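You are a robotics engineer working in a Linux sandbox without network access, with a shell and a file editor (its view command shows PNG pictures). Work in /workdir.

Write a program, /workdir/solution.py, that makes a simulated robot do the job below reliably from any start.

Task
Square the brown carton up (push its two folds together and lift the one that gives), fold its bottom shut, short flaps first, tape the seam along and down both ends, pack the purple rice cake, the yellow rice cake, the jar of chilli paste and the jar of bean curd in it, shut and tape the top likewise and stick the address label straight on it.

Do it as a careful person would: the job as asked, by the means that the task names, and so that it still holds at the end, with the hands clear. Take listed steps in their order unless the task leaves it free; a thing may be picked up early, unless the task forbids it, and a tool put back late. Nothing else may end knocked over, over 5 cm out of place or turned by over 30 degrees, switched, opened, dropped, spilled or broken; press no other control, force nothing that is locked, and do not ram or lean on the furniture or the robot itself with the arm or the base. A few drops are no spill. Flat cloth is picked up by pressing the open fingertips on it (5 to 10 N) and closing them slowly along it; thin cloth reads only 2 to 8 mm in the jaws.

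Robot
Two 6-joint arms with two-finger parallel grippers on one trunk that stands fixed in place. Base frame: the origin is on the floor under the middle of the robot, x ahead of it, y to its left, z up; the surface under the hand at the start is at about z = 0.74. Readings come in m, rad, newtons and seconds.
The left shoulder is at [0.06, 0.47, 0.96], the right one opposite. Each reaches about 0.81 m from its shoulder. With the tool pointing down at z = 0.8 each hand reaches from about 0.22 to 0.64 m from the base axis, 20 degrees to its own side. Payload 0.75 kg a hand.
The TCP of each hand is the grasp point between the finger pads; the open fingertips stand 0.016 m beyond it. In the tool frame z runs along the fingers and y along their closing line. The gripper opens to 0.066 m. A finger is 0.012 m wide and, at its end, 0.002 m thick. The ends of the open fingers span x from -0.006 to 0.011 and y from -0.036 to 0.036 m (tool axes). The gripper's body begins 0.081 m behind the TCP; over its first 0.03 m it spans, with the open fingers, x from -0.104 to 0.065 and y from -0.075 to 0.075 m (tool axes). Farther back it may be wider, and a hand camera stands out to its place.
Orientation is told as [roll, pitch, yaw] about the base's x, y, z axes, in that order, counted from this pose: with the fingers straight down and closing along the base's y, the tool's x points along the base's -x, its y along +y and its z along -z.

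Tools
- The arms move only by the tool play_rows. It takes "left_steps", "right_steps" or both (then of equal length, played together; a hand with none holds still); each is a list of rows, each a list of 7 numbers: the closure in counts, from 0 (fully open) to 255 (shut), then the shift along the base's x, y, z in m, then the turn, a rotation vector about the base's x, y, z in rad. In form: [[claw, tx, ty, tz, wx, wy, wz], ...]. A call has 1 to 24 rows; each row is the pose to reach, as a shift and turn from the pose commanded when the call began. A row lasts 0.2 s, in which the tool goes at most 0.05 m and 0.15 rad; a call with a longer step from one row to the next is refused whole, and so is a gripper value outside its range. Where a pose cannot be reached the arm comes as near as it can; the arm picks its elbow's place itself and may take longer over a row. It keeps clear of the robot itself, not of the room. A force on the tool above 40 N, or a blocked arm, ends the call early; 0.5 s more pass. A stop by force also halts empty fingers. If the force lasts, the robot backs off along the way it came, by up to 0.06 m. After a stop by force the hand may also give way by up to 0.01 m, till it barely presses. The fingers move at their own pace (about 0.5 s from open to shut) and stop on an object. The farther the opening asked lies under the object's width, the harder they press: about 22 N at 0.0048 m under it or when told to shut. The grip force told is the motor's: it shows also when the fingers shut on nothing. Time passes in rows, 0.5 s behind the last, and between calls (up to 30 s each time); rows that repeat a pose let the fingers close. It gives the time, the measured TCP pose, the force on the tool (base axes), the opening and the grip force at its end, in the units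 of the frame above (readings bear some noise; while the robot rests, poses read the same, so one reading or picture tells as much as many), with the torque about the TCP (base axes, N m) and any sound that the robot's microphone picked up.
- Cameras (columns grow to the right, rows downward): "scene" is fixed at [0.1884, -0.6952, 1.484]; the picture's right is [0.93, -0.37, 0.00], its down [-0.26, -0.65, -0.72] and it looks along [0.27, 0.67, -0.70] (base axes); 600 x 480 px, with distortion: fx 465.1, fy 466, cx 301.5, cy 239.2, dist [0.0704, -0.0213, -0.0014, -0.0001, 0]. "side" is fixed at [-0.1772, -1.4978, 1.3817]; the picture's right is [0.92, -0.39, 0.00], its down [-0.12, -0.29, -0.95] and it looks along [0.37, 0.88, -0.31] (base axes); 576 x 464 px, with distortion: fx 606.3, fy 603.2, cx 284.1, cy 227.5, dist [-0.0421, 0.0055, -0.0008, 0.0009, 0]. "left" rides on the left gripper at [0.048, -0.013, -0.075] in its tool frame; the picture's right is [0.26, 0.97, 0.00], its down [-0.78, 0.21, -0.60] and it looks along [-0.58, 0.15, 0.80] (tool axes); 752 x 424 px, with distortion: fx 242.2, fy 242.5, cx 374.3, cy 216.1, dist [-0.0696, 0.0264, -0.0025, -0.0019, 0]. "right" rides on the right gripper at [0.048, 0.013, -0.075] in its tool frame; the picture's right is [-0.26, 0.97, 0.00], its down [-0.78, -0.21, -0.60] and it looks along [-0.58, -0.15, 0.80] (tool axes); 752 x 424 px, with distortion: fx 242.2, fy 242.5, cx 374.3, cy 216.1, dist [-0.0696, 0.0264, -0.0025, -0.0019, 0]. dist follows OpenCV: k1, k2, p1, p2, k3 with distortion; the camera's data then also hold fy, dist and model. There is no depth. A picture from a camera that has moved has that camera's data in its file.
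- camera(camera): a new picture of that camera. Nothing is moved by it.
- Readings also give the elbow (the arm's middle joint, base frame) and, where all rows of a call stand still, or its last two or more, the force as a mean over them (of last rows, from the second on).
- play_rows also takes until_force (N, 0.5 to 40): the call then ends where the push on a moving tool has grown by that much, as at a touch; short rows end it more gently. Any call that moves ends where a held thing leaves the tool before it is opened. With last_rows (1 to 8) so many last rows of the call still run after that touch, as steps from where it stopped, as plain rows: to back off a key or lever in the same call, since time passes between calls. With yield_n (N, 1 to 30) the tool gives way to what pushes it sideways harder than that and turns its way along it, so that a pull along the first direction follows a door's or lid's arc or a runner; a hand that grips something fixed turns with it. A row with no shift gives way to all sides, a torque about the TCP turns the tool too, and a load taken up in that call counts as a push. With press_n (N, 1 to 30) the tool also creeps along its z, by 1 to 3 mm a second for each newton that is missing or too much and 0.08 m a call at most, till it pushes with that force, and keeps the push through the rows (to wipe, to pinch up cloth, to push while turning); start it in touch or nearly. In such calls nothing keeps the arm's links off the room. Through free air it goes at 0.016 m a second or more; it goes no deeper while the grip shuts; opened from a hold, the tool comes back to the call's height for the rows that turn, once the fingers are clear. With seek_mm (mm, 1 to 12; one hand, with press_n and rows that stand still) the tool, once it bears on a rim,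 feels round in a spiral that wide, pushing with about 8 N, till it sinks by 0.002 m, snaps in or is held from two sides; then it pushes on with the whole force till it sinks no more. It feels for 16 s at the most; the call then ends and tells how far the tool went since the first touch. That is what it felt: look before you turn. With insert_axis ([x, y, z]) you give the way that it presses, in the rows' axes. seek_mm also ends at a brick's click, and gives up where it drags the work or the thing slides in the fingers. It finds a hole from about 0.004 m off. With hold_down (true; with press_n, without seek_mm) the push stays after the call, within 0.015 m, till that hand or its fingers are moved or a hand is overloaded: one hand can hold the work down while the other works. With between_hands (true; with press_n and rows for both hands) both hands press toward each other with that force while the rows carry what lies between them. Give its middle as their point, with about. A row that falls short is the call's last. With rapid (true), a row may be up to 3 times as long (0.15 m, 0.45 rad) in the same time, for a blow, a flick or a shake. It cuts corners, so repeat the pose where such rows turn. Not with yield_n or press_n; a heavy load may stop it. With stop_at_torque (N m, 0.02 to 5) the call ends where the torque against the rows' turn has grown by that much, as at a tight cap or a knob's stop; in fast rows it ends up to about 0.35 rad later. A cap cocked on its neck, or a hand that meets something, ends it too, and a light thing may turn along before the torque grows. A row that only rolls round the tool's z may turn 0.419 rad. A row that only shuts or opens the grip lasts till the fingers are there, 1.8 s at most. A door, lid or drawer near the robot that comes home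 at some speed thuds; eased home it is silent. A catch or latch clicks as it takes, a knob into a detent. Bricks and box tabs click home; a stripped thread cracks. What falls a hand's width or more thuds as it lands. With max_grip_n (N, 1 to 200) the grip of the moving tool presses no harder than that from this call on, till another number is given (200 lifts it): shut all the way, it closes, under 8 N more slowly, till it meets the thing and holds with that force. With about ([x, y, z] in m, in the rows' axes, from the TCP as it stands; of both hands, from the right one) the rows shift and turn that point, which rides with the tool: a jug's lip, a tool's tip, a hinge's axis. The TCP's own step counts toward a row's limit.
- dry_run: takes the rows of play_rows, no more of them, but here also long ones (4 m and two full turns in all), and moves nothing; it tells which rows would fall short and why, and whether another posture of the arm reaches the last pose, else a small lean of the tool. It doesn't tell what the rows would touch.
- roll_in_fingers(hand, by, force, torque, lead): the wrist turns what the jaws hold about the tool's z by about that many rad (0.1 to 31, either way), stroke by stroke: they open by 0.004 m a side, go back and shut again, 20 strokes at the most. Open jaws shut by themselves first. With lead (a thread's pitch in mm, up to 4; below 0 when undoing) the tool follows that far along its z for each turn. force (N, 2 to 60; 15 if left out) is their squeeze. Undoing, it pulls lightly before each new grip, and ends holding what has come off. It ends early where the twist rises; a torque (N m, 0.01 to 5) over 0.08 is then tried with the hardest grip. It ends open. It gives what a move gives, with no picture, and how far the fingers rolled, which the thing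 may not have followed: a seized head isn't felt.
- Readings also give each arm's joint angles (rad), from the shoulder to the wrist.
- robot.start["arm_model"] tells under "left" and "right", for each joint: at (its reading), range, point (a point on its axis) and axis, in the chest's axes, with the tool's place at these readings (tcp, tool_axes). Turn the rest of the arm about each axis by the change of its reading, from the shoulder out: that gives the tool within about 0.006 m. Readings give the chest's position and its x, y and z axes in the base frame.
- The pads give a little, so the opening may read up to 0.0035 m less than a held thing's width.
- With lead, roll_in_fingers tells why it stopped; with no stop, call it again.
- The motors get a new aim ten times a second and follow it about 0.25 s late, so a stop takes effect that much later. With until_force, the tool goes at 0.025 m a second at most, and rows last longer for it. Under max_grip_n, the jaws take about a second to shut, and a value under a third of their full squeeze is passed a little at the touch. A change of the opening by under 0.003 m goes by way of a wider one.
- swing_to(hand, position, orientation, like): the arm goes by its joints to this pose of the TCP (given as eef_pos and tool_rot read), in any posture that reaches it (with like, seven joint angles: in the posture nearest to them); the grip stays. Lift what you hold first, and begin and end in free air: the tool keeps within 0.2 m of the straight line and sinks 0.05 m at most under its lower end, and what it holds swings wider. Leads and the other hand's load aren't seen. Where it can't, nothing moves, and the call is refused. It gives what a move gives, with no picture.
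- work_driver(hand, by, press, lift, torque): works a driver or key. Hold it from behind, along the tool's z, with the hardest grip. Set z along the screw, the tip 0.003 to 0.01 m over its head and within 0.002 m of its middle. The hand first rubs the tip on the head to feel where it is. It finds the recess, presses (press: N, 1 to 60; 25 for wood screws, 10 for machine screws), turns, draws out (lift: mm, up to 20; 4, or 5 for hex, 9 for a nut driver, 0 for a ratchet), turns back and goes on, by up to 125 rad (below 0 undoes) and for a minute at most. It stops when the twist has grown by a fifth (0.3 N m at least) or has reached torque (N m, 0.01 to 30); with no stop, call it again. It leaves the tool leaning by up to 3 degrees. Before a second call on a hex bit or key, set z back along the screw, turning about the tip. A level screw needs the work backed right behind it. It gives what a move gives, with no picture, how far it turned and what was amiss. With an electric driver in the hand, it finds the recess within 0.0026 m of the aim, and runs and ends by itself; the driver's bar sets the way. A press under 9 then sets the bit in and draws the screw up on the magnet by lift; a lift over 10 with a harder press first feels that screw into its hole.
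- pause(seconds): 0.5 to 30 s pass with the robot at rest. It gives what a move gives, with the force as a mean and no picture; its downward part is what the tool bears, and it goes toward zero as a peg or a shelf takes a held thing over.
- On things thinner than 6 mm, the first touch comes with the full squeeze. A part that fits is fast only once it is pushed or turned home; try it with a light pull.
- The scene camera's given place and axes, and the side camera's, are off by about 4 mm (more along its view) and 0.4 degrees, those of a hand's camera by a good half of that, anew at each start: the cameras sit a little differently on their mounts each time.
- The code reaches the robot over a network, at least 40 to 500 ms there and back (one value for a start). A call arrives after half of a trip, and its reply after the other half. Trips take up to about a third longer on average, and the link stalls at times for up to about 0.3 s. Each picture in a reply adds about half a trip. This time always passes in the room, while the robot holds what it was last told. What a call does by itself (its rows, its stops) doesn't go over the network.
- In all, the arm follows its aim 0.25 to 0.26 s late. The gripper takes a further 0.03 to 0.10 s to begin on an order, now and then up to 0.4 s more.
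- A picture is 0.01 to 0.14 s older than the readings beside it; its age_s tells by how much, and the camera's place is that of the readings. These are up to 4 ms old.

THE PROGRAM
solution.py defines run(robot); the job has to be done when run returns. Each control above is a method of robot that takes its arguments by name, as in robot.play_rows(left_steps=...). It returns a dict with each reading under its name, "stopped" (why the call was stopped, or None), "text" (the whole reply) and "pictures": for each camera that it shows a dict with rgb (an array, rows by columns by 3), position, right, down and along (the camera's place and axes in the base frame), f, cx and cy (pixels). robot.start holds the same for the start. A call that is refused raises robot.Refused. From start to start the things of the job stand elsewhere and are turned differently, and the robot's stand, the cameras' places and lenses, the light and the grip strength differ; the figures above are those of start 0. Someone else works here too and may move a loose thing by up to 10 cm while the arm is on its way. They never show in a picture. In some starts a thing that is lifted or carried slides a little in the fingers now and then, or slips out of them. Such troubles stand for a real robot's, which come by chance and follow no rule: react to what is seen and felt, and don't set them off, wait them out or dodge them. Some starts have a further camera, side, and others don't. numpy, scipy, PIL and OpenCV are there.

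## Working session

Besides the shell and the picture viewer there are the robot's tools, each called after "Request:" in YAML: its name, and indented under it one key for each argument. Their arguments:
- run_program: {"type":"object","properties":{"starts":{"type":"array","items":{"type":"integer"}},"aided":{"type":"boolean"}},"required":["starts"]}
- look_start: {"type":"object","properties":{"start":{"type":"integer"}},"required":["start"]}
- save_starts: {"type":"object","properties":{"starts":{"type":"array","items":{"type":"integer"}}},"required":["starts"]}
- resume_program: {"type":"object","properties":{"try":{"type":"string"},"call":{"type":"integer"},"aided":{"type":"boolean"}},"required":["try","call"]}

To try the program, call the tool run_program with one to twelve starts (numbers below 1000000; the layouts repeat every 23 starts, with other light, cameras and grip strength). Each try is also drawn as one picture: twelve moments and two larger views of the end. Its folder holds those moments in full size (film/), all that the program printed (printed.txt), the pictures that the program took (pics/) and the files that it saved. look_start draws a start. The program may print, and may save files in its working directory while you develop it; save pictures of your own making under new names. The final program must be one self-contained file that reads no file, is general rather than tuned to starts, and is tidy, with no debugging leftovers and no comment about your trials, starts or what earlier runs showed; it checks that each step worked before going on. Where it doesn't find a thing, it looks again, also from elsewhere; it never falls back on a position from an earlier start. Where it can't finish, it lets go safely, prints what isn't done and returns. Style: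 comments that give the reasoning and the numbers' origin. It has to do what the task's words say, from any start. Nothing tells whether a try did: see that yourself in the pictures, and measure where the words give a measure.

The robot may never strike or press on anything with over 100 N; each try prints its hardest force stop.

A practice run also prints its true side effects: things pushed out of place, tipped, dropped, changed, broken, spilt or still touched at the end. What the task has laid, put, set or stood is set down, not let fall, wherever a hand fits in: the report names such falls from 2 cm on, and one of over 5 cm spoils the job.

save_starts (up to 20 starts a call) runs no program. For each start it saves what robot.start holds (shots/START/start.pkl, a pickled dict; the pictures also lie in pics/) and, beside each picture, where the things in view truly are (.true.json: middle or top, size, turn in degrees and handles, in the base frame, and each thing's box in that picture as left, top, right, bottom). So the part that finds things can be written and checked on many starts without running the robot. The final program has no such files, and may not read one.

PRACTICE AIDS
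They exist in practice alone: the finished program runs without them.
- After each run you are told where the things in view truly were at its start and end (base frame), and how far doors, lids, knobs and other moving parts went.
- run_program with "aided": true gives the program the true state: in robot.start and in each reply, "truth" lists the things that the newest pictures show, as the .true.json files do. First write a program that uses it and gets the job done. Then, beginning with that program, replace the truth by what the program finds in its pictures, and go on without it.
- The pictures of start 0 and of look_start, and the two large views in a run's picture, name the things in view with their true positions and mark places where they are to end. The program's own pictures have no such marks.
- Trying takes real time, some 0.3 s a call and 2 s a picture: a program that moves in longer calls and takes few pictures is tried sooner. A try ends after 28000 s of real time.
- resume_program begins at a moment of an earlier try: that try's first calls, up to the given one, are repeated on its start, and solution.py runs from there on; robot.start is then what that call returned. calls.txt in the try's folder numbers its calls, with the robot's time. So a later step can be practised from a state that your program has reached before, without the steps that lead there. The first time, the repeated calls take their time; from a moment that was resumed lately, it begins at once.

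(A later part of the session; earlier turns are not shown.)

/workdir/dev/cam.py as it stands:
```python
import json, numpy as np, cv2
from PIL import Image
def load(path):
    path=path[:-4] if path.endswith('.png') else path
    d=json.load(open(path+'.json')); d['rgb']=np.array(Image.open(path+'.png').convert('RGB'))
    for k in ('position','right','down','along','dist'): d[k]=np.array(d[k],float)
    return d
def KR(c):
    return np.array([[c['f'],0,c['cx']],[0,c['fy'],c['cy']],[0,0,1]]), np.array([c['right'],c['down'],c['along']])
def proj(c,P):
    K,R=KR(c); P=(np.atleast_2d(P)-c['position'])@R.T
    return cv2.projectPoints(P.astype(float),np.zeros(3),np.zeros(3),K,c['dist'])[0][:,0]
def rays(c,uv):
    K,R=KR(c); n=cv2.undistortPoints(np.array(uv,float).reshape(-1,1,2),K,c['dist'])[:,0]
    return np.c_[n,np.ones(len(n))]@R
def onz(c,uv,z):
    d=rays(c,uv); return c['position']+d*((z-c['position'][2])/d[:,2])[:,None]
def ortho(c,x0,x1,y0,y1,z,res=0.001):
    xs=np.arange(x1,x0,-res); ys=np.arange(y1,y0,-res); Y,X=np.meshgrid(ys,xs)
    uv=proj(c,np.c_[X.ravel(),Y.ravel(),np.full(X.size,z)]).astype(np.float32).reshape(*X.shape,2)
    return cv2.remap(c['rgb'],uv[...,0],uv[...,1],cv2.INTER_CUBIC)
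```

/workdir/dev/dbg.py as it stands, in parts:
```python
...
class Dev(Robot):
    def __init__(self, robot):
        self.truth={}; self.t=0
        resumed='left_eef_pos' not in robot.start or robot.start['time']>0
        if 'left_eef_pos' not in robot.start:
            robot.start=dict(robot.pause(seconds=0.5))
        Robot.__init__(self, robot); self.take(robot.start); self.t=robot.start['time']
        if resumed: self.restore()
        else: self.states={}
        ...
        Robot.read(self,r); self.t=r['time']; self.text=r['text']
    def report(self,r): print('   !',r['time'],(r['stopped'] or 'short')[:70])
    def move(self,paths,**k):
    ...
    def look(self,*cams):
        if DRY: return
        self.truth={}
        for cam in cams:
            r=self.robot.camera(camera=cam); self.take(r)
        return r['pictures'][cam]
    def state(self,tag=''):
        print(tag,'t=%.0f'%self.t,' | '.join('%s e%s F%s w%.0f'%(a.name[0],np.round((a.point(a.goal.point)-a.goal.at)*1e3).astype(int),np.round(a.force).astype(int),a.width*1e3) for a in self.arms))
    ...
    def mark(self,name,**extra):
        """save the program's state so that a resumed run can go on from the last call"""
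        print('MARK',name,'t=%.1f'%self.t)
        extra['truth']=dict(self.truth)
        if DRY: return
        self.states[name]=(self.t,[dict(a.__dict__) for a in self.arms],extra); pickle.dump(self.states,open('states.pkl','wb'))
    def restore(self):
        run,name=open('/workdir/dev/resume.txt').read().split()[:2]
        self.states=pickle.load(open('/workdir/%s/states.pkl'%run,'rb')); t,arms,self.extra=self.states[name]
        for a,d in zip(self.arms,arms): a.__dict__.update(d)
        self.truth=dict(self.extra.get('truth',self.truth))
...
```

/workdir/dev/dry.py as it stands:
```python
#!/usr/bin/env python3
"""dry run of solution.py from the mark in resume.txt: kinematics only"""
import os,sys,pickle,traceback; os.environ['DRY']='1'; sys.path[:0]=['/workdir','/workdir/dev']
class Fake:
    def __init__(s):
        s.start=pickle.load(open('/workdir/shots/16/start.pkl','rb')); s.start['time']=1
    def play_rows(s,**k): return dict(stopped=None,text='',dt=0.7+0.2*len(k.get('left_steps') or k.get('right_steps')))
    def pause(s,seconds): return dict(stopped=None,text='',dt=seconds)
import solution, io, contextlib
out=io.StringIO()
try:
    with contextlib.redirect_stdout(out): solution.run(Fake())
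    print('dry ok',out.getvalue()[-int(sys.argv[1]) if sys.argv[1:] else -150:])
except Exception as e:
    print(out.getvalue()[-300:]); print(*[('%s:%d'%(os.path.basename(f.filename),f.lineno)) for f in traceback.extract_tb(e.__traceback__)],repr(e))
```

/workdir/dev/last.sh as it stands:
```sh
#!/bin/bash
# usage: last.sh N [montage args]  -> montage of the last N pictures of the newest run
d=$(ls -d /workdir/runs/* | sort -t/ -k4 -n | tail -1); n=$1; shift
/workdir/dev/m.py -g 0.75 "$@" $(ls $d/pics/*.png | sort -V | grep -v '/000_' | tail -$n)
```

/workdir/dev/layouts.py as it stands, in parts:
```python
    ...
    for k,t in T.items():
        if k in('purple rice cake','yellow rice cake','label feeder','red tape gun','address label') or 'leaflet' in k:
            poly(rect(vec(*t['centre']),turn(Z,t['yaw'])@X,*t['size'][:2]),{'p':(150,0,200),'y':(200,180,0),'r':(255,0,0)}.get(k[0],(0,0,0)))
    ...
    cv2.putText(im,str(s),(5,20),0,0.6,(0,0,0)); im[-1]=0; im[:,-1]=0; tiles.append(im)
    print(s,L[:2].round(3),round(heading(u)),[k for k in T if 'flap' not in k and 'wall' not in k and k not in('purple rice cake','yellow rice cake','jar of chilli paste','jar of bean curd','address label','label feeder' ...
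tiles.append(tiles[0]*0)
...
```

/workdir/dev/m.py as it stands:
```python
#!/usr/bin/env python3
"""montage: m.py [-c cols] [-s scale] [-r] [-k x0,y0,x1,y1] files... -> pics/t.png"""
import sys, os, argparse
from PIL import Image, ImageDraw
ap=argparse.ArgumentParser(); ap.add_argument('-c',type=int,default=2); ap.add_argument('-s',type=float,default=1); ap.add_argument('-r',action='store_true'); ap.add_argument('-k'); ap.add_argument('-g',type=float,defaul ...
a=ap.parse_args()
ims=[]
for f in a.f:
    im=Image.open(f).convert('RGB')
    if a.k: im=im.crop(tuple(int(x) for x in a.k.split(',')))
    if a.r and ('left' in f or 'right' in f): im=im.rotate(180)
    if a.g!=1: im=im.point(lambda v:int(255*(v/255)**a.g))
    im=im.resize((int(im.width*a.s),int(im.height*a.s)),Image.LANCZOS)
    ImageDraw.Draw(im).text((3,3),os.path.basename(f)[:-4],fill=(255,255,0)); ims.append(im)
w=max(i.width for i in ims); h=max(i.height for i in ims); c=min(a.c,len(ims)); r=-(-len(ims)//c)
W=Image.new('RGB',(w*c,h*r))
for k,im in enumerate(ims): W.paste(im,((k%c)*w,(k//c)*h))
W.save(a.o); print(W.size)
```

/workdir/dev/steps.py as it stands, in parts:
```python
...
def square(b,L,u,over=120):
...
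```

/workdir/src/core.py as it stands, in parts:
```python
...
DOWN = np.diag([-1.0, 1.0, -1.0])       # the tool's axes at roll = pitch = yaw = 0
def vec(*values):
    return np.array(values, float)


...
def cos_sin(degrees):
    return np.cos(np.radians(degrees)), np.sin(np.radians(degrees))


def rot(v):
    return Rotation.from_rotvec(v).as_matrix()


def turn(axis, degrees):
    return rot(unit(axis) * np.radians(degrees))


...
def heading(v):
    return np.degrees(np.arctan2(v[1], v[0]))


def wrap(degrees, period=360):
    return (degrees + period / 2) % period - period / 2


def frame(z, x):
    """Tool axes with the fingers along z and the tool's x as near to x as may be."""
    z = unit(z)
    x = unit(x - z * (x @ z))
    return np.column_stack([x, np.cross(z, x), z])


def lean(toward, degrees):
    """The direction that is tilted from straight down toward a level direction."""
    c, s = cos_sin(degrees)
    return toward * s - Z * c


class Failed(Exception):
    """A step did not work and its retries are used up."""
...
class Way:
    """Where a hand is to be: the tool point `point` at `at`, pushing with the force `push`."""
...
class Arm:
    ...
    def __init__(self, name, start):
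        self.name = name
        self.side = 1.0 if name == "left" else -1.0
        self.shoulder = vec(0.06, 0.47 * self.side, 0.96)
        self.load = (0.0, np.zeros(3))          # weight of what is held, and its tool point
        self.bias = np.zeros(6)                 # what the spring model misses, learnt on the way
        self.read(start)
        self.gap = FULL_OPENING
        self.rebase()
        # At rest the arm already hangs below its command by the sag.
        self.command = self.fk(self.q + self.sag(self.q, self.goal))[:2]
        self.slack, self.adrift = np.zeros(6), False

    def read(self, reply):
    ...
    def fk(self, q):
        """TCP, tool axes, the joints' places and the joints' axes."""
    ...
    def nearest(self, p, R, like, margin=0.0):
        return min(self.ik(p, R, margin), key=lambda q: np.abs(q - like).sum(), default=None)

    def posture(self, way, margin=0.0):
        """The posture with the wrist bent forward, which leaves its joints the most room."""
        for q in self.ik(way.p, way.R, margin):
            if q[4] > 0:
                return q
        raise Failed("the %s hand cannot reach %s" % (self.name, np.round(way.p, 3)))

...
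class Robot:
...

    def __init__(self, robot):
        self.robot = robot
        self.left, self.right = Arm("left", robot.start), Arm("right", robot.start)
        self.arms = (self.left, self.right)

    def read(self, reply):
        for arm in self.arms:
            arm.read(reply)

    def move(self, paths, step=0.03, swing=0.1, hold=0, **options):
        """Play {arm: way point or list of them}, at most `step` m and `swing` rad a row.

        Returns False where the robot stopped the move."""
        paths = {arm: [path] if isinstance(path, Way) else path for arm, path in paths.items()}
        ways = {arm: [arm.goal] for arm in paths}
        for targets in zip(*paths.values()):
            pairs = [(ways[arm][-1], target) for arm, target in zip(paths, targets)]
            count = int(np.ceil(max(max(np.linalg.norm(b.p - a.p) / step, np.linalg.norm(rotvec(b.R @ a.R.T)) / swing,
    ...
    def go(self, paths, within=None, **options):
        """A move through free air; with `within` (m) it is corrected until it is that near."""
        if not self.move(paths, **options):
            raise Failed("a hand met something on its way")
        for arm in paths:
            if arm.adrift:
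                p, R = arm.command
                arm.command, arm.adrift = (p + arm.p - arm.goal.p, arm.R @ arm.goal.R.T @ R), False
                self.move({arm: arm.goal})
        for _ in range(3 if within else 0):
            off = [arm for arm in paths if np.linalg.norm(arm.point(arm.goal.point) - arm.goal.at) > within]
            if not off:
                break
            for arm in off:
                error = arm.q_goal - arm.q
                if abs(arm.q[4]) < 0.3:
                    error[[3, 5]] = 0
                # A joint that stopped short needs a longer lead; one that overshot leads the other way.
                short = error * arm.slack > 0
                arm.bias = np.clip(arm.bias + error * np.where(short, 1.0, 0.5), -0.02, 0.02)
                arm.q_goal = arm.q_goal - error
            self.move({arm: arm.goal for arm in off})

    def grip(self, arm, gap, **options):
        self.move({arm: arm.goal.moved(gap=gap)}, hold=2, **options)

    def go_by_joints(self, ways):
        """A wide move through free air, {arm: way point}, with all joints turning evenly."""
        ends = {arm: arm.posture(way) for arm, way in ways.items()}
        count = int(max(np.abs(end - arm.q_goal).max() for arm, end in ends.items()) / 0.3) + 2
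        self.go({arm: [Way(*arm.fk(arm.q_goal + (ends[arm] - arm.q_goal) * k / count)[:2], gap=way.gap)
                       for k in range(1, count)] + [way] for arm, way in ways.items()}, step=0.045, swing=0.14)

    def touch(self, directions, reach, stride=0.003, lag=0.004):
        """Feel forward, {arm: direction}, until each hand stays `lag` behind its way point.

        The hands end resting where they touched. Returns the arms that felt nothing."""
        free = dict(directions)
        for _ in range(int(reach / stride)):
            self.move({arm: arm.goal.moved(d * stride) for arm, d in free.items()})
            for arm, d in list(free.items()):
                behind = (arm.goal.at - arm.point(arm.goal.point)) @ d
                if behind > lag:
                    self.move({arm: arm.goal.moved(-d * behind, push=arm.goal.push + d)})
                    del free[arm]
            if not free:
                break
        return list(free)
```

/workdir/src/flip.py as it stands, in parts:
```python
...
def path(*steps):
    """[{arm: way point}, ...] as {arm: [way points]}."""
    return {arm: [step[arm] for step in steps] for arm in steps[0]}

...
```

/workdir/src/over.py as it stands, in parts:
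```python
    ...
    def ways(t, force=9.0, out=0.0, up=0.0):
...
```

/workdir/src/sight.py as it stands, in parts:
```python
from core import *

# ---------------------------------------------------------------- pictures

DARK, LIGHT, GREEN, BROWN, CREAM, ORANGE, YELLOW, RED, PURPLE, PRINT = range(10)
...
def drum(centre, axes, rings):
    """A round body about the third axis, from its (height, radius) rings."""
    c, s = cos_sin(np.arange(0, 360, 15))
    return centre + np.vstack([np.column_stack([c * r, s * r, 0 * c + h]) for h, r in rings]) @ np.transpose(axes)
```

```bash
cd /workdir
sed -n 4,40p runs/042_start16/solution.py; echo ------; sed -n 4,40p runs/038_start16/solution.py; echo -----; sed -n 4,40p runs/047_start16/solution.py; cat runs/047_start16/printed.txt | cut -c1-200 | head -20
```

```text
def run(robot):
    b=Dev(robot); L,Rr=b.arms
    def where():
        b.look('side'); c=b.truth['brown carton']; u=turn(Z,c['yaw'])@X
        return vec(*c['centre'])+np.cross(Z,u)*WIDTH/2+Z*0.0555,u
    def rep(tag):
        b.look('side'); b.angles('%s t%.0f'%(tag,b.t)); b.state('   ')
    top,u=where(); v=np.cross(Z,u); robot.pause(seconds=3)
    b.go({a:[a.goal.moved(Z*0.02,push=Z*0), a.goal.moved(Z*0.06+v*a.side*0.03,push=Z*0), a.goal.moved(Z*0.07+v*a.side*0.1,push=Z*0)] for a in b.arms}); rep('free')
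    b.look('side','right'); g=b.truth.get('red tape gun',dict(centre=[0.424,-0.427,0.769],yaw=10))
    grip=take_gun(b,vec(*g['centre']),g['yaw']); print(np.degrees(Rr.q).round())
    top,u=where(); v=np.cross(Z,u); d=-u
    w=gun_way(grip,top-d*0.17-v*0.1+Z*0.03,d,0)
    b.go_by_joints({Rr:w}); print(np.degrees(Rr.q).round()); rep('gun')
    def hold(h,F): return Way(top+d*0.085+Z*(h+0.002),frame(lean(-d,36),Z),vec(0.008,0,0.016),-Z*F,gap=0.066)
    b.go_by_joints({L:hold(0.08,0).moved(v*0.05)}); b.go({L:hold(0.06,0)},within=0.002)
    b.move({L:[hold(0.03,5),hold(0,12)]},step=0.01); rep('held')
    b.go({Rr:[gun_way(grip,top-d*0.17-Z*0.03,d,-5),gun_way(grip,top-d*0.16-Z*0.05,d,-5)]},within=0.002); rep('ready'); b.look('scene','left')
    b.mark('ready',top=top,u=u)
------
def run(robot):
    b=Dev(robot); b.look('scene','side'); L,Rr=b.arms
    c=b.truth['brown carton']; u=turn(Z,c['yaw'])@X; v=np.cross(Z,u)
    for a in b.arms: a.adrift=True
    b.go({b.right: b.right.goal.moved(Z*0.03+u*0.03), b.left:b.left.goal.moved(Z*0.01)})
    stand_up(b,vec(*c['centre']),u,vec(0.38,-0.08,TABLE),-Y)
    b.look('side'); c=b.truth['brown carton']; u=turn(Z,c['yaw'])@X; v=np.cross(Z,u)
    top=vec(*c['centre'])+v*WIDTH/2+Z*0.0555; print('top',top)
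    b.mark('upside')
    def rep(tag):
        b.look('side'); b.angles('%s t%.0f'%(tag,b.t)); b.state('   ')
    def short(a,ang,r=0.06,F=0):
        i=u*a.side; c,s=cos_sin(ang); n=Z*s-i*c
        return Way(top-Z*0.004-i*LENGTH/2+(i*s+Z*c)*r+n*0.003, frame(lean(i,np.interp(ang,[60,150],[32,3])),i), vec(np.interp(ang,[60,120],[0.008,-0.006]),0,0.016),-n*F,gap=0.01)
    b.go_by_joints({a:short(a,-25).moved(Z*0.06-u*a.side*0.02,gap=0.01) for a in b.arms})
    b.go({a:short(a,-20) for a in b.arms},within=0.002); rep('ready')
    s=-10
    for e in (150,170):
        b.move({a:[short(a,t,F=3) for t in np.arange(s,e+1,10)] for a in b.arms},step=0.02); rep(('fold',e)); s=70
        if e==150: robot.pause(seconds=3); rep('held')
        b.move({a:[short(a,t) for t in np.arange(e,59,-10)] for a in b.arms},step=0.02); rep('back')
    b.mark('shorts',top=top,u=u)
    c=b.truth['brown carton']; u=turn(Z,c['yaw'])@X; v=np.cross(Z,u)
    top=vec(*c['centre'])+v*WIDTH/2+Z*0.0555
    def long(a,ang,r=0.065,F=0):
        i=v*a.side; c,s=cos_sin(ang)
        return Way(top-u*a.side*0.03-i*WIDTH/2+(i*s+Z*c)*r+(Z*s*0.003-i*c*0.008), frame(lean(u*a.side,40),Z), vec(0.0,0,0.016),(i*c-Z*s)*F,gap=0.0)
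    b.go({a:[a.goal.moved(Z*0.085-u*a.side*0.02), long(a,-20).moved(Z*0.05,gap=0), long(a,-20)] for a in b.arms},within=0.002); rep('ready')
    s=-20
    for e in (15,30,45,60,75,90):
        if not b.move({a:[long(a,t) for t in np.arange(s,e+1,5)] for a in b.arms},step=0.02): return
        rep(('fold',e)); s=e
        if abs(L.force[0])>15: return
    b.move({a:long(a,90,F=5) for a in b.arms}); rep('pressed')
    b.mark('longs',top=top,u=u)
-----
def run(robot):
    b=Dev(robot); L,Rr=b.arms
    def where():
        b.look('side'); c=b.truth['brown carton']; u=turn(Z,c['yaw'])@X
        return vec(*c['centre'])+np.cross(Z,u)*WIDTH/2+Z*0.0555,u
    def rep(tag):
        b.look('side'); t=b.truth; print(tag,'t%.0f'%b.t,[(t[k]['centre'],t[k]['yaw'],t[k]['tilt']) for k in ('brown carton',) if k in t]); b.state('   ')
        return true_gun(b,grip)
    top,u=where(); v=np.cross(Z,u); robot.pause(seconds=3)
    b.go({a:[a.goal.moved(Z*0.02,push=Z*0), a.goal.moved(Z*0.06+v*a.side*0.03,push=Z*0), a.goal.moved(Z*0.07+v*a.side*0.1,push=Z*0)] for a in b.arms})
    grip=take_gun(b,vec(0.424,-0.427,0.769),10); grip=gun_grip(52)
    top,u=where(); v=np.cross(Z,u); d=-u
    def W(x,z,psi,Fd=0,Fz=0): return gun_way(grip,top+d*x+Z*z,d,psi,d*Fd-Z*Fz)
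    def hold(h,F): return Way(top+d*0.08+Z*(h+0.002),frame(lean(-d,36),Z),vec(0.008,0,0.016),-Z*F,gap=0.066)
    b.go_by_joints({L:hold(0.08,0).moved(v*0.05),Rr:W(-0.18,-0.03,0).moved(-v*0.12)}); b.go({L:hold(0.06,0)},within=0.002)
    b.move({L:[hold(0.03,5),hold(0.003,10)]},step=0.01)
    b.go({Rr:[W(-0.17,-0.04,0),W(-0.16,-0.05,-20)]},within=0.002); grip=rep('near')
    b.go({Rr:W(-0.15,-0.05,-20)},within=0.002); grip=rep('near'); print(top)
    b.mark('ready',top=top,u=u,grip=grip)
    b.move({Rr:[W(-0.138,-0.05,-20),W(-0.136,-0.05,-20,6)]},step=0.005,hold=1)
    b.move({Rr:[W(-0.136,0.0,-10,4),W(-0.133,0.015,0,3)]},step=0.01); pass
    b.move({Rr:[W(-0.12,0.02,10,2,2),W(-0.11,0.013,15,2,8)]},step=0.01); pass
    b.move({Rr:W(-0.04,0.013,30,2,8)},step=0.012)
    def side(h,F,x=-0.02): return Way(top+d*x+v*0.055+Z*(h+0.002),frame(lean(unit(-v-d*0.6),36),Z),vec(0.008,0,0.016),-Z*F,gap=0.066)
    b.go({L:[hold(0.05,0),hold(0.08,0).moved(v*0.15)]})
    b.move({Rr:[W(0.06,0.013,50,1,8)]},step=0.012); pass
    b.go_by_joints({L:side(0.06,0).moved(v*0.05)}); b.go({L:side(0.02,0)}); b.move({L:side(0,12)},step=0.01)
    b.move({Rr:[W(0.12,0.013,60,1,7)]},step=0.012)
    b.mark('edge',top=top,u=u,grip=grip)
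    b.move({Rr:[W(0.124+0.012*cos_sin(a)[1],0.001+0.012*cos_sin(a)[0],60,-5*cos_sin(a)[1],6*cos_sin(a)[0]) for a in (30,60,90)]},step=0.01)
    b.move({Rr:W(0.136,-0.05,60,-5,1)},step=0.01); b.look('right')
    for psi in (45,35,25):
        b.move({Rr:W(0.136,-0.05,psi,-5,0)},step=0.01); b.look('right')
    b.move({Rr:[W(0.17,-0.05,25),W(0.18,0.05,25)]},step=0.01); rep('away'); b.mark('taped',top=top,u=u,grip=grip)
    b.go({Rr:W(0.1,0.1,25).moved(-v*0.25),L:side(0.08,0)})
    b.go_by_joints({L:Way(top+d*0.2+v*0.1+Z*0.02,frame(lean(-v,10),-u))}); b.look('left','right','side')
    b.go_by_joints({L:Way(top+d*0.2+v*0.03+Z*0.0,frame(lean(u,25),-u))}); b.look('left')
lifted bbf=51 btf=2 bw=92 fbf=51 lbf=89 lw=88 rbf=92 rw=88 [([0.349, -0.161, 0.881], -30.0, 90), ([0.425, -0.421, 0.809], 11.0, 5)]
 t=186.1 l p[0.449 0.013 1.002] e[ 1  3 -6] F[ 1 -1 -2] w59.3 | r p[ 0.381 -0.455  0.813] e[ 1 -2 -1] F[ 0  0 -7] w21.4
[ -1.   6. 150. 151.  12.  20.]
near t214 [([0.347, -0.164, 0.881], -30.0, 90)]
    t=214.1 l p[ 0.321 -0.045  0.945] e[-1  2  4] F[ 0  0 16] w64.7 | r p[ 0.524 -0.167  0.877] e[ -6   0 -10] F[-1 -1 -5] w21.4
gun: err [-0.8  0.3 -2.1 -1.1] p [-0.058 -0.018 -0.   ] phi 51 roller [ 0.52  -0.168  0.866] cost 2.2
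near t217 [([0.347, -0.164, 0.881], -30.0, 90)]
    t=217.4 l p[ 0.321 -0.045  0.945] e[-1  2  4] F[-1  0 16] w64.7 | r p[ 0.516 -0.162  0.885] e[-5  0 -2] F[ 3  1 -3] w21.4
gun: err [ 0.2 -0.   0.4  0.3] p [-0.058 -0.019 -0.   ] phi 51 roller [ 0.517 -0.162  0.885] cost 0.3
[ 0.391 -0.087  0.936]
MARK ready t=217.4
MARK edge t=250.2
away t262 [([0.346, -0.166, 0.881], -30.0, 90)]
    t=262.1 l p[ 0.435 -0.045  0.94 ] e[-2  5  1] F[-1  2 18] w65.8 | r p[0.238 0.002 0.981] e[ 2 -1 -6] F[ 0 -6 -8] w22.1
gun: err [ 1.2  1.  -1.   2.2] p [-0.051 -0.018 -0.   ] phi 53 roller [0.234 0.013 0.985] cost 1.5
MARK taped t=262.1
```

```bash
cd /workdir; cat > src/room.py <<'E'
from sight import *

# Sizes in m, from the things' outlines in the pictures.
TABLE = 0.74
LENGTH, WIDTH, HEIGHT, FLAP, BOARD = 0.24, 0.17, 0.111, 0.086, 0.0035
FLAT = vec(LENGTH + WIDTH + 0.003, HEIGHT + 2 * FLAP, 0.01)
UPSIDE_DOWN, UPRIGHT = HEIGHT + FLAP, HEIGHT + BOARD      # the height of the rim above the table
JAR_RADIUS, JAR_HEIGHT = 0.026, 0.058
CAKE = vec(0.123, 0.05, 0.036)


class Place:
    """A spot on the table with axes: u along the thing, v across it to the left."""

    def __init__(self, x, y, yaw):
        self.values, self.yaw = vec(x, y, yaw), yaw
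        self.centre, self.axes = vec(x, y, TABLE), turn(Z, yaw)
        self.u, self.v = self.axes.T[:2]

    def at(self, u=0.0, v=0.0, z=0.0):
        return self.centre + self.axes @ vec(u, v, z)

    def local(self, points):
        return (points - self.centre) @ self.axes

    def moved(self, u=0.0, v=0.0, yaw=0.0):
        return Place(*self.at(u, v)[:2], self.yaw + yaw)

    def toward(self, other, t):
        return Place(*self.values + (other.values - self.values) * t)

    def box(self, size, u=0.0, v=0.0, z=0.0):
        """A box that stands at the height z."""
        return box(self.at(u, v, z + size[2] / 2), self.axes, size)


def flat_shape(place):
    return [place.box(FLAT, z=0.004)]


def carton_shape(place, rim, short=(), long=()):
    """The carton with the angles of its upper flaps (0 up, 90 shut), first the one at -u or -v."""
    parts = [place.box((LENGTH + BOARD, WIDTH + BOARD, rim))]
    for inward, half, size, hinge, angles in ((place.u, LENGTH / 2, WIDTH - 0.006, rim - 0.004, short),
                                              (place.v, WIDTH / 2, LENGTH - 0.002, rim, long)):
        for inward, angle in zip((inward, -inward), angles):
            along = -lean(-inward, angle)
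            parts.append(box(place.at(z=hinge) - inward * half + along * FLAP / 2, frame(along, inward), (BOARD, size, FLAP)))
    return parts


def jar_shape(place):
    return [drum(place.centre, place.axes, ((0, 0.022), (0.005, JAR_RADIUS), (0.04, JAR_RADIUS), (JAR_HEIGHT, 0.025)))]


def cake_shape(place):
    """A pillow: rounded across, and thinner toward its ends."""
    c, s = cos_sin(np.arange(0, 360, 30))
    c, s = np.sign(c) * np.abs(c) ** 0.7, np.sign(s) * np.abs(s) ** 0.7
    rings = [np.column_stack([0 * c + end * u, c * across, s * up]) for end in (-1, 1)
             for u, across, up in ((0.55, 1, 1), (0.85, 0.85, 0.7), (1, 0.45, 0.2))]
    return [place.at(z=CAKE[2] / 2) + np.vstack(rings) * CAKE / 2 @ place.axes.T]


# Balls (x, y, z, radius) in the tool frame that cover the hand: its rail, its two cameras and its body.
HAND_BALLS = vec([0, -0.06, -0.1, 0.019], [0, 0.06, -0.1, 0.019], [0, -0.028, -0.105, 0.028], [0, 0.028, -0.105, 0.028],
                 [-0.087, 0, -0.116, 0.027], [-0.05, 0, -0.12, 0.02], [0.051, 0, -0.08, 0.02],
                 [0, 0, -0.14, 0.036], [0, 0, -0.2, 0.036])
# The same for a finger; its y counts from the pad.
FINGER_BALLS = vec([0.002, 0.002, 0.011, 0.006], [0, 0.005, -0.012, 0.009], [0, 0.008, -0.038, 0.015], [0, 0.01, -0.065, 0.02])
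SLAB = box(vec(0, 0, 0.8575), np.eye(3), (0.41, 1.3, 0.055))      # the plate that carries both arms


class Room:
    """What the arms have to keep clear of: convex parts by name."""

    def __init__(self):
        self.faces = {}
        self.put("slab", [SLAB])

    def put(self, name, parts):
        self.faces[name] = [ConvexHull(points).equations for points in parts]

    def drop(self, name):
        self.faces.pop(name, None)

    def distance(self, points, but=()):
        """How far each point is, at the least, from the nearest part."""
        return np.min([(points @ faces[:, :3].T + faces[:, 3]).max(axis=1)
                       for name, parts in self.faces.items() if name not in but for faces in parts], axis=0)

    def clearance(self, arm, q, gap=None, but=()):
        """The least distance between the room and the forearm, the hand or what it carries."""
        p, R, places, _ = arm.fk(q)
        finger = FINGER_BALLS + vec(0, (arm.gap if gap is None else gap) / 2, 0, 0)
        balls = np.vstack([HAND_BALLS, finger, finger * vec(1, -1, 1, 1), arm.carried])
        points = np.vstack([p + balls[:, :3] @ R.T, np.linspace(places[3], places[2], 6)[1:]])
        distance = np.minimum(self.distance(points, but), points[:, 2] - TABLE + 0.02)
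        return (distance - np.append(balls[:, 3], [0.032] * 5)).min()

    def route(self, arm, way, margin=0.03):
        """Postures from the arm's present one to the way point: up, across and down as far as needed."""
        start, end = arm.q_goal, arm.posture(way)

        def lifted(q, height):
            p, R, places, _ = arm.fk(q)
            wrist = places[3] + Z * height - arm.shoulder
            room = np.sqrt(max(0.585 ** 2 - wrist[2] ** 2, 0)) / np.hypot(*wrist[:2])
            return arm.nearest(p + Z * height - wrist * vec(1, 1, 0) * max(1 - room, 0), R, q) if height else q

        def least(a, b):
            count = int(np.abs(b - a).max() / 0.06) + 2
            return min(self.clearance(arm, q) for q in np.linspace(a, b, count))

        def shortfall(a, b, *ends):
            """By how much the leg comes nearer to things than the margin, or than its fixed ends are."""
            return max(min([margin] + [self.clearance(arm, q) - 0.003 for q in ends]) - least(a, b), 0)

        heights = (0, 0.04, 0.08, 0.13, 0.19, 0.26)
        ups, downs = ([(h, top, shortfall(q, top, q)) for h in heights for top in [lifted(q, h)] if top is not None]
                      for q in (start, end))
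        best = (np.inf, None)
        for (h0, q0, miss0), (h1, q1, miss1) in sorted(itertools.product(ups, downs), key=lambda pair: pair[0][0] + pair[1][0]):
            if miss0 + miss1 < best[0]:
                miss = miss0 + miss1 + shortfall(q0, q1, *[q for h, q in ((h0, q0), (h1, q1)) if not h])
                best = min(best, (miss + 0.002 * (h0 + h1) * (miss > 0), [start, q0, q1, end]), key=lambda entry: entry[0])
        return best[1], best[0]
E
python3 - <<'E'
s=open('src/core.py').read()
s=s.replace("""        self.bias = np.zeros(6) ""","""        self.carried = np.zeros((0, 4))         # balls in the tool frame that cover what is held
        self.bias = np.zeros(6) """)
i=s.index("    def go_by_joints"); j=s.index("    def touch")
s=s[:i]+'''    def travel(self, ways):
        """A wide move, {arm: way point}, by the joints and over whatever stands in between."""
        routes = {}
        for arm, way in ways.items():
            routes[arm], miss = self.room.route(arm, way)
            self.report_route(arm, miss)
        paths = {arm: [] for arm in ways}
        for leg in range(3):
            count = int(np.ceil(max(np.abs(q[leg + 1] - q[leg]).max() for q in routes.values()) / 0.2))
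            for arm, q in routes.items():
                paths[arm] += [Way(*arm.fk(between)[:2]) for between in np.linspace(q[leg], q[leg + 1], count + 1)[1:]]
        self.go({arm: paths[arm][:-1] + [way] for arm, way in ways.items()}, step=0.045, swing=0.14)

    def report_route(self, arm, miss):
        pass

    go_by_joints = travel

'''+s[j:]
s=s.replace("""            for arm in off:
                error =""","""            for arm in off:
                if np.linalg.norm(arm.p - arm.goal.p) > 0.016:
                    raise Failed("the %s hand is held up on its way" % arm.name)
                error =""")
s=s.replace("""    def __init__(self, robot):
        self.robot = robot""","""    def __init__(self, robot, room):
        self.robot, self.room = robot, room""")
s=s.replace('''def rot(v):
    return Rotation.from_rotvec(v).as_matrix()''','''def rot(v):
    return cv2.Rodrigues(np.asarray(v, float))[0]''')
open('src/core.py','w').write(s)
s=open('dev/dbg.py').read()
s=s.replace("from core import *","from room import *").replace("Robot.__init__(self, robot);","Robot.__init__(self, robot, Room());")
s=s.replace("    def move(self","    def report_route(self,arm,miss):\n        if miss>0.003: print('   route of %s short by %.0f mm, t=%.0f'%(arm.name,miss*1e3,self.t))\n    def move(self")
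open('dev/dbg.py','w').write(s)
s=open('src/square.py').read()
s=s.replace("from core import *\nTABLE = 0.74\nLENGTH, WIDTH, HEIGHT, FLAP, BOARD = 0.24, 0.17, 0.111, 0.086, 0.0035\n","from room import *\n")
open('src/square.py','w').write(s)
E
cat > solution.py <<'E'
import sys; sys.path.insert(0,'/workdir/dev')
from dbg import *
from over import *
def carton(b):
    t=b.truth; c=t['brown carton']; u=turn(Z,c['yaw'])@X; u=u*np.sign(u[0]); v=turn(Z,92)@u
    return Place(*(vec(*c['centre'])+v*0.087)[:2],heading(u)+1)
def run(robot):
    b=Dev(robot); L,Rr=b.arms; room=b.room
    def rep(tag): b.look('side'); b.angles(tag); b.state()
    P=carton(b); u,v=P.u,P.v; goods={}
    for name in ('jar of bean curd','jar of chilli paste','purple rice cake','yellow rice cake'):
        t=b.truth[name]; goods[name]=Place(*t['centre'][:2],t['yaw']+90); room.put(name,(jar_shape if 'jar' in name else cake_shape)(goods[name]))
    room.put('feeder',[Place(0.541,0.285,0).box((0.12,0.11,0.075))]); room.put('gun',[Place(0.43,-0.42,10).box((0.31,0.125,0.058))])
    room.put('carton',carton_shape(P,UPRIGHT,(0,0),(0,0)))
    def grasp(name):
        g=goods[name]; jar='jar' in name; best=None
        for yaw in (np.arange(-120,61,15) if jar else (g.yaw,g.yaw+180)):
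            pitch=30 if jar else 15; h=turn(Z,yaw)@X; w=Way(g.at(z=0.041 if jar else 0.022),frame(lean(h,pitch),-h),gap=0.066)
            try: c=min(room.clearance(L,L.posture(w.moved(Z*k),0.2),0.066,[name]) for k in (0,0.03,0.06,0.1))
            except Failed: continue
            score=min(c,0.02)-abs(wrap(yaw-heading(g.centre-L.shoulder)))*1e-5
            if best is None or score>best[0]: best=(score,w)
        print(name,'clear %.3f'%best[0]); return best[1]
    def pick(name):
        w=grasp(name); b.travel({L:w.moved(Z*0.08,gap=0.066)}); b.look('left'); b.go({L:w.moved(Z*0.04)},within=0.002); b.look('left'); b.go({L:w},within=0.002); b.grip(L,0.0); b.state(name)
        room.drop(name); L.load=(2.2,Z*0); pts=(jar_shape if 'jar' in name else cake_shape)(goods[name])[0][::5]; L.carried=np.c_[(pts-w.p)@w.R,np.zeros(len(pts))]
        b.go({L:w.moved(Z*0.05)},step=0.02); return w
    def free(): L.load=(0,Z*0); L.carried=np.zeros((0,4))
    w=pick('purple rice cake'); G=Place(0.33,0.42,-10); w=Way(G.at(z=0.024),frame(lean(G.u,15),-G.u)); b.travel({L:w.moved(Z*0.04)}); b.move({L:w},step=0.01); free(); b.grip(L,0.066); b.go({L:w.moved(Z*0.06)})
    goods['purple rice cake']=G; room.put('purple rice cake',cake_shape(G))
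    def sp(arm,angle,force=0.0,up=0.0):
        out=v*arm.side; c,s=cos_sin(angle)
        at=P.at(-0.02,arm.side*(WIDTH/2-0.002),HEIGHT+up)+(Z*c+out*s)*0.068
        return Way(at,frame(lean(-out,5),out),(0.008,0,0.016),(out*c-Z*s)*force,0.0)
    rep('moved'); P=carton(b)
    b.travel({a:sp(a,-10,0,0.06) for a in b.arms})
    b.go({a:sp(a,-10) for a in b.arms},within=0.003); rep('in')
    b.move({a:[sp(a,k,2) for k in (0,20,40,60)] for a in b.arms},step=0.01,hold=10); rep('out')
    b.go({a:[sp(a,30,0,0.02),sp(a,30,0,0.05)] for a in b.arms}); room.put('carton',carton_shape(P,UPRIGHT,(0,0),(-35,-35)))
    b.travel({Rr:Way(vec(0.3,-0.4,1.03),DOWN)}); rep('spread')
    P=carton(b); u,v=P.u,P.v
    for name,side in (('jar of chilli paste',-1),('jar of bean curd',1),('yellow rice cake',-1),('purple rice cake',1)):
        jar='jar' in name; room.put('carton',carton_shape(P,UPRIGHT,(0,0),(-35,-35))); pick(name)
        if jar: R=turn(Z,side*20)@frame(lean(u,30),-u); end=P.at(0.068,side*0.031,0.007+0.041+0.003)
        else: R=turn(u,side*13)@frame(lean(u,15),-u); end=P.at(-0.03,side*0.029,0.007+0.022+0.006)
        high=Way(P.at(-0.02,0,0.245),frame(lean(u,30 if jar else 22),-u))
        b.travel({L:high}); b.look('left')
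        b.go({L:Way(end-u*0.025*jar+Z*0.12,R)},within=0.003); b.look('left')
        b.move({L:[Way(end-u*0.01*jar+Z*0.04,R),Way(end,R)]+([] if jar else [Way(end+u*0.03,R)])},step=0.01); rep('down'); b.look('left')
        free(); b.grip(L,0.062)
        b.move({L:[Way(L.goal.at-u*0.01+Z*0.04,R),Way(end-u*0.025*jar+Z*0.12,R),high]},step=0.02); b.look('left'); print([(k[:9],P.local(vec(*t['centre'])),t.get('tilt')) for k,t in b.truth.items() if k==name])
        b.look('side'); P=carton(b); u,v=P.u,P.v
    b.travel({L:Way(vec(0.33,0.25,1.03),DOWN,gap=0.066)}); b.look('scene'); print([(k[:9],P.local(vec(*t['centre'])),t.get('tilt')) for k,t in b.truth.items() if 'jar' in k or 'cake' in k]); rep('packed')
    b.mark('packed',P=P)
E
time dev/dry.py 3000 | grep -v '^ t=\|bbf'
```

```text
dry ok purple rice cake clear 0.014
purple rice cake t=7 l e[0 0 0] F[-1  1 -1] w0 | r e[ 0  0 -1] F[ 1  1 -2] w0
jar of chilli paste clear 0.020
jar of chilli paste t=46 l e[0 0 0] F[-1  1 -1] w0 | r e[0 0 0] F[ 1  1 -2] w0
[('jar of ch', array([-0.131,  0.281,  0.029]), 0)]
jar of bean curd clear 0.011
jar of bean curd t=68 l e[0 0 0] F[-1  1 -1] w0 | r e[0 0 0] F[ 1  1 -2] w0
[('jar of be', array([0.1  , 0.269, 0.029]), 0)]
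yellow rice cake clear 0.019
yellow rice cake t=91 l e[0 0 0] F[-1  1 -1] w0 | r e[0 0 0] F[ 1  1 -2] w0
[('yellow ri', array([-0.243,  0.241,  0.018]), 0)]
purple rice cake clear 0.020
purple rice cake t=118 l e[0 0 0] F[-1  1 -1] w0 | r e[0 0 0] F[ 1  1 -2] w0
[('purple ri', array([-0.16 ,  0.159,  0.018]), 0)]
[('purple ri', array([-0.16 ,  0.159,  0.018]), 0), ('yellow ri', array([-0.243,  0.241,  0.018]), 0), ('jar of ch', array([-0.131,  0.281,  0.029]), 0), ('jar of be', array([0.1  , 0.269, 0.029]), 0)]
MARK packed t=137.2

real	0m2.259s
user	0m2.188s
sys	0m0.103s
```

```bash
cd /workdir; sed -i 's/return Way(at,frame(lean(-out,5),out),(0.008,0,0.016)/return Way(at,frame(lean(-out,8),-out),(-0.004,0,0.016)/; s/P.at(-0.02,arm.side/P.at(-0.035,arm.side/' solution.py; dev/dry.py 3000 | grep  'route\|dry\|Fail' && echo
```

```text
dry ok purple rice cake clear 0.014
```

Request:
resume_program:
  try: "053_start16"
  call: 192
  aided: true

```text
start 16: the program crashed; ended at 366 s after 35 calls; force stops 0; side effects: none; picture: runs/055_start16/film.png
truly, at the start (base frame, m): brown carton middle [0.41, -0.015, 0.742], turned -90.0 degrees; purple rice cake middle [0.335, 0.185, 0.758], turned -87.0 degrees; brown carton inside top [0.36, -0.015, 0.828], turned -90.0 degrees; yellow rice cake middle [0.302, 0.298, 0.758], turned -35.0 degrees; jar of chilli paste middle [0.42, 0.278, 0.769], turned 174.0 degrees; jar of bean curd middle [0.616, 0.156, 0.769], turned 180.0 degrees; address label middle [0.515, 0.285, 0.815], turned -90.0 degrees; brown carton left bottom flap middle [0.315, 0.02, 0.749], turned to 0.0 degrees (shut 90.0, open 0.0); brown carton front bottom flap middle [0.311, -0.015, 0.742], turned to 0.0 degrees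 (shut 90.0, open 0.0); brown carton left wall middle [0.41, 0.02, 0.749], turned to 2.0 degrees (shut 90.0, open 0.0); brown carton back bottom flap middle [0.311, -0.185, 0.752], turned to 0.0 degrees (shut 90.0, open 0.0); brown carton back wall middle [0.41, -0.185, 0.752], turned to 178.0 degrees (shut 90.0, open 0.0); brown carton left top flap middle [0.505, 0.02, 0.749], turned to 0.0 degrees (shut 90.0, open 0.0); brown carton front top flap middle [0.509, -0.015, 0.742], turned to 0.0 degrees (shut 90.0, open 0.0); brown carton right bottom flap middle [0.315, -0.22, 0.745], turned to -0.0 degrees (shut 90.0, open 0.0); brown carton right wall middle [0.41, -0.22, 0.745], turned to 2.0 degrees (shut 90.0, open 0.0)
truly, at the end (base frame, m): brown carton middle [0.354, -0.108, 0.797], turned 150.0 degrees; purple rice cake middle [0.331, 0.423, 0.758], turned 81.0 degrees; brown carton inside top [0.397, -0.032, 0.748], turned 150.0 degrees; yellow rice cake middle [0.302, 0.298, 0.758], turned -35.0 degrees; jar of chilli paste middle [0.42, 0.278, 0.769], turned 174.0 degrees; jar of bean curd middle [0.616, 0.156, 0.769], turned 180.0 degrees; address label middle [0.515, 0.285, 0.815], turned -90.0 degrees; label feeder middle [0.541, 0.285, 0.777], turned -90.0 degrees; brown carton back wall middle [0.434, 0.046, 0.797], turned to 92.3 degrees (shut 90.0, open 0.0); brown carton back top flap middle [0.443, 0.061, 0.893], turned to -23.2 degrees (shut 90.0, open 0.0); brown carton back bottom flap middle [0.413, 0.009, 0.742], turned to 90.1 degrees (shut 90.0, open 0.0); brown carton right wall middle [0.288, 0.03, 0.797], turned to 87.7 degrees (shut 90.0, open 0.0); brown carton right bottom flap middle [0.327, 0.01, 0.746], turned to 89.9 degrees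 (shut 90.0, open 0.0); brown carton right top flap middle [0.288, 0.03, 0.892], turned to 0.0 degrees (shut 90.0, open 0.0); red tape gun middle [0.438, -0.414, 0.769], turned 10.0 degrees; brown carton front top flap middle [0.344, -0.124, 0.892], turned to -26.1 degrees (shut 90.0, open 0.0)
truly, parts that move: brown carton left bottom flap turns from 90 (shut) to 0 (open) degrees: 0 at the start, 0 to 89.9 on the way, 89.9 at the end; brown carton front bottom flap turns from 90 (shut) to 0 (open) degrees: 0 at the start, 0 to 90.2 on the way, 90.2 at the end; brown carton left wall turns from 90 (shut) to 0 (open) degrees: 2 at the start, 2 to 87.7 on the way, 87.7 at the end; brown carton back bottom flap turns from 90 (shut) to 0 (open) degrees: 0 at the start, 0 to 90.2 on the way, 90.1 at the end; brown carton back wall turns from 90 (shut) to 0 (open) degrees: 178 at the start, 92.2 to 178 on the way, 92.3 at the end; brown carton left top flap turns from 90 (shut) to 0 (open) degrees: 0 at the start, 0 to 0 on the way, 0 at the end; brown carton front top flap turns from 90 (shut) to 0 (open) degrees: 0 at the start, -52.2 to 0 on the way, -26.1 at the end; brown carton right bottom flap turns from 90 (shut) to 0 (open) degrees: -0 at the start, -0 to 89.9 on the way, 89.9 at the end
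purple rice cake clear 0.014
purple rice cake t=321 l e[ 1 -1  0] F[-2  1  2] w49 | r e[ 0 -1  0] F[ 2  1 -2] w0
moved bbf=90 btf=1 bw=92 ftf=-1 lbf=90 ltf=0 lw=88 rbf=90 rtf=0 rw=88 [([0.357, -0.108, 0.797], 150.0, 90)]
 t=332 l e[2 1 0] F[ 0  0 -2] w65 | r e[ 0 -1  0] F[ 0  1 -2] w0
in bbf=90 btf=0 bw=92 fbf=90 ftf=-1 ltf=0 lw=88 rbf=90 rtf=0 rw=88 [([0.357, -0.108, 0.797], 150.0, 90)]
 t=342 l e[-1 -1  2] F[ 3 -5  1] w0 | r e[ 0  0 -2] F[0 0 1] w0
out bbf=90 btf=-48 bw=92 fbf=90 ftf=-52 ltf=0 lw=88 rbf=90 rtf=0 rw=88 [([0.354, -0.109, 0.797], 150.0, 90)]
 t=347 l e[-10 -10   8] F[ 1 -7  4] w0 | r e[1 6 7] F[3 5 5] w0
spread bbf=90 btf=-23 bw=92 ftf=-26 lbf=90 ltf=0 lw=88 rbf=90 rtf=0 rw=88 [([0.354, -0.108, 0.797], 150.0, 90)]
 t=356 l e[ 0  0 10] F[ 0  0 -1] w0 | r e[-3  0  0] F[2 1 1] w0
jar of chilli paste clear 0.020
   ! 365.7 short
Traceback (most recent call last):
  File "solution.py", line 43, in run
    jar='jar' in name; room.put('carton',carton_shape(P,UPRIGHT,(0,0),(-35,-35))); pick(name)
                                                                                   ~~~~^^^^^^
  File "solution.py", line 25, in pick
    w=grasp(name); b.travel({L:w.moved(Z*0.08,gap=0.066)}); b.look('left'); b.go({L:w.moved(Z*0.04)},within=0.002); b.look('left'); b.go({L:w},within=0.002); b.grip(L,0.0); b.state(name)
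                                                                                                                                    ~~~~^^^^^^^^^^^^^^^^^^^^
  File "/workdir/src/core.py", line 279, in go
    raise Failed("a hand met something on its way")
core.Failed: a hand met something on its way
```

```bash
cd /workdir; tail -5 runs/055_start16/calls.txt | cut -c1-400; python3 - <<'E'
import pickle
s=pickle.load(open('/workdir/shots/16/start.pkl','rb')); print(s['arm_model']['left'])
E
dev/last.sh 4 -c 2 -s 0.7
```

```text
223 362.8 s play_rows
224 363.5 s play_rows
225 364.3 s play_rows
226 364.4 s camera
227 365.7 s play_rows
{'at': [0.55833, 0.0747, 0.0, 1.46136, -0.00035, 1.62577, 0.55484], 'range': [[-3.05433, 3.05433], [-1.81514, 1.22173], [0.0, 0.0], [0.03491, 3.10669], [-3.05433, 3.05433], [-1.8326, 2.19911], [-3.05433, 3.05433]], 'point': [[0.06, 0.47, -0.048], [0.06, 0.47, 0.0], [0.06, 0.47, 0.0], [0.1293, 0.4267, 0.2947], [0.2989, 0.3208, 0.3017], [0.3836, 0.2679, 0.3052], [0.3818, 0.269, 0.2004]], 'axis': [[0.0, 0.0, -1.0], [0.5298, 0.8481, 0.0], [0.0, 0.0, 0.0], [0.5298, 0.8481, 0.0], [-0.8476, 0.5295, -0.0348], [0.5298, 0.8481, 0.0004], [0.017, -0.011, 0.9998]], 'slides': [False, False, False, False, False, False, False], 'tcp': [0.3803, 0.2701, 0.1055], 'tool_axes': [[-0.9999, 0.0026, 0.0162], [0.0028, 0.9999, 0.011], [-0.0162, 0.011, -0.9998]]}
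(1052, 648)
```

View /workdir/pics/t.png

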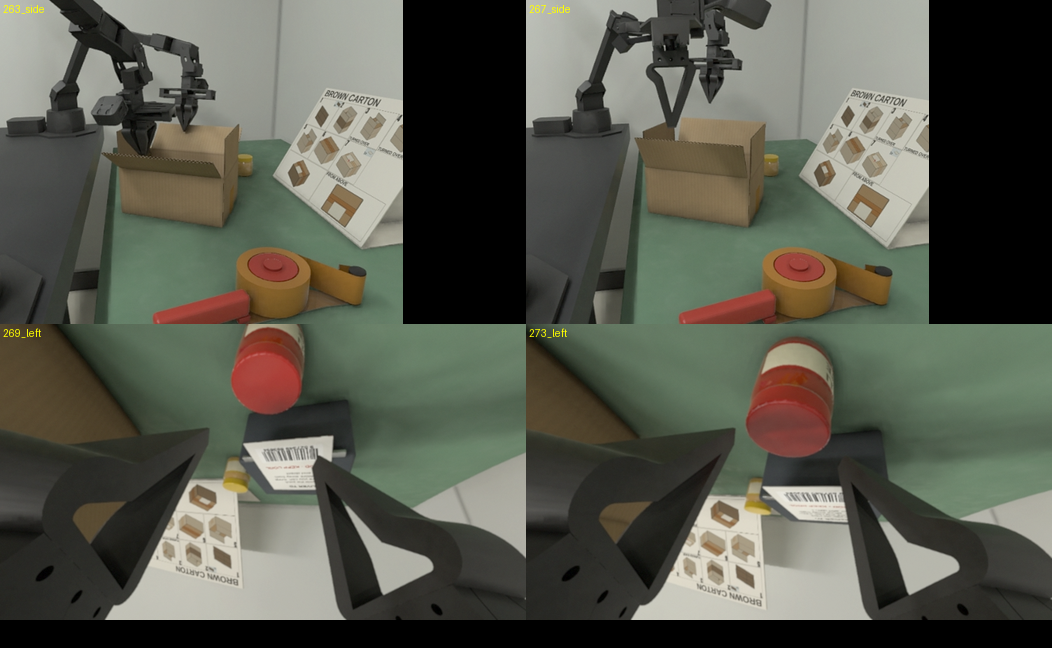

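```bash
cd /workdir; python3 - <<'E'
s=open('dev/dbg.py').read()
s=s.replace("print('   !',r['time'],(r['stopped'] or 'short')[:70])","print('   !',r['time'],(r['stopped'] or r['text'].split('time:')[0])[:330], [np.degrees(a.q).round() for a in self.arms])")
open('dev/dbg.py','w').write(s)
s=open('src/core.py').read()
s=s.replace("""            routes[arm], miss = self.room.route(arm, way)
""","""            routes[arm], miss = self.room.route(arm, way)
            arm.bias = np.zeros(6)
""")
open('src/core.py','w').write(s)
s=open('solution.py').read()
s=s.replace("b.go({L:w},within=0.002); b.grip","b.state('pre'); print(L.bias); b.move({L:w}); b.state('at'); b.grip")
open('solution.py','w').write(s)
E
dev/dry.py 3000 | grep  'route\|dry\|Fail'
```

```text
dry ok w0 | r e[ 0  0 -1] F[ 1  1 -2] w0
```

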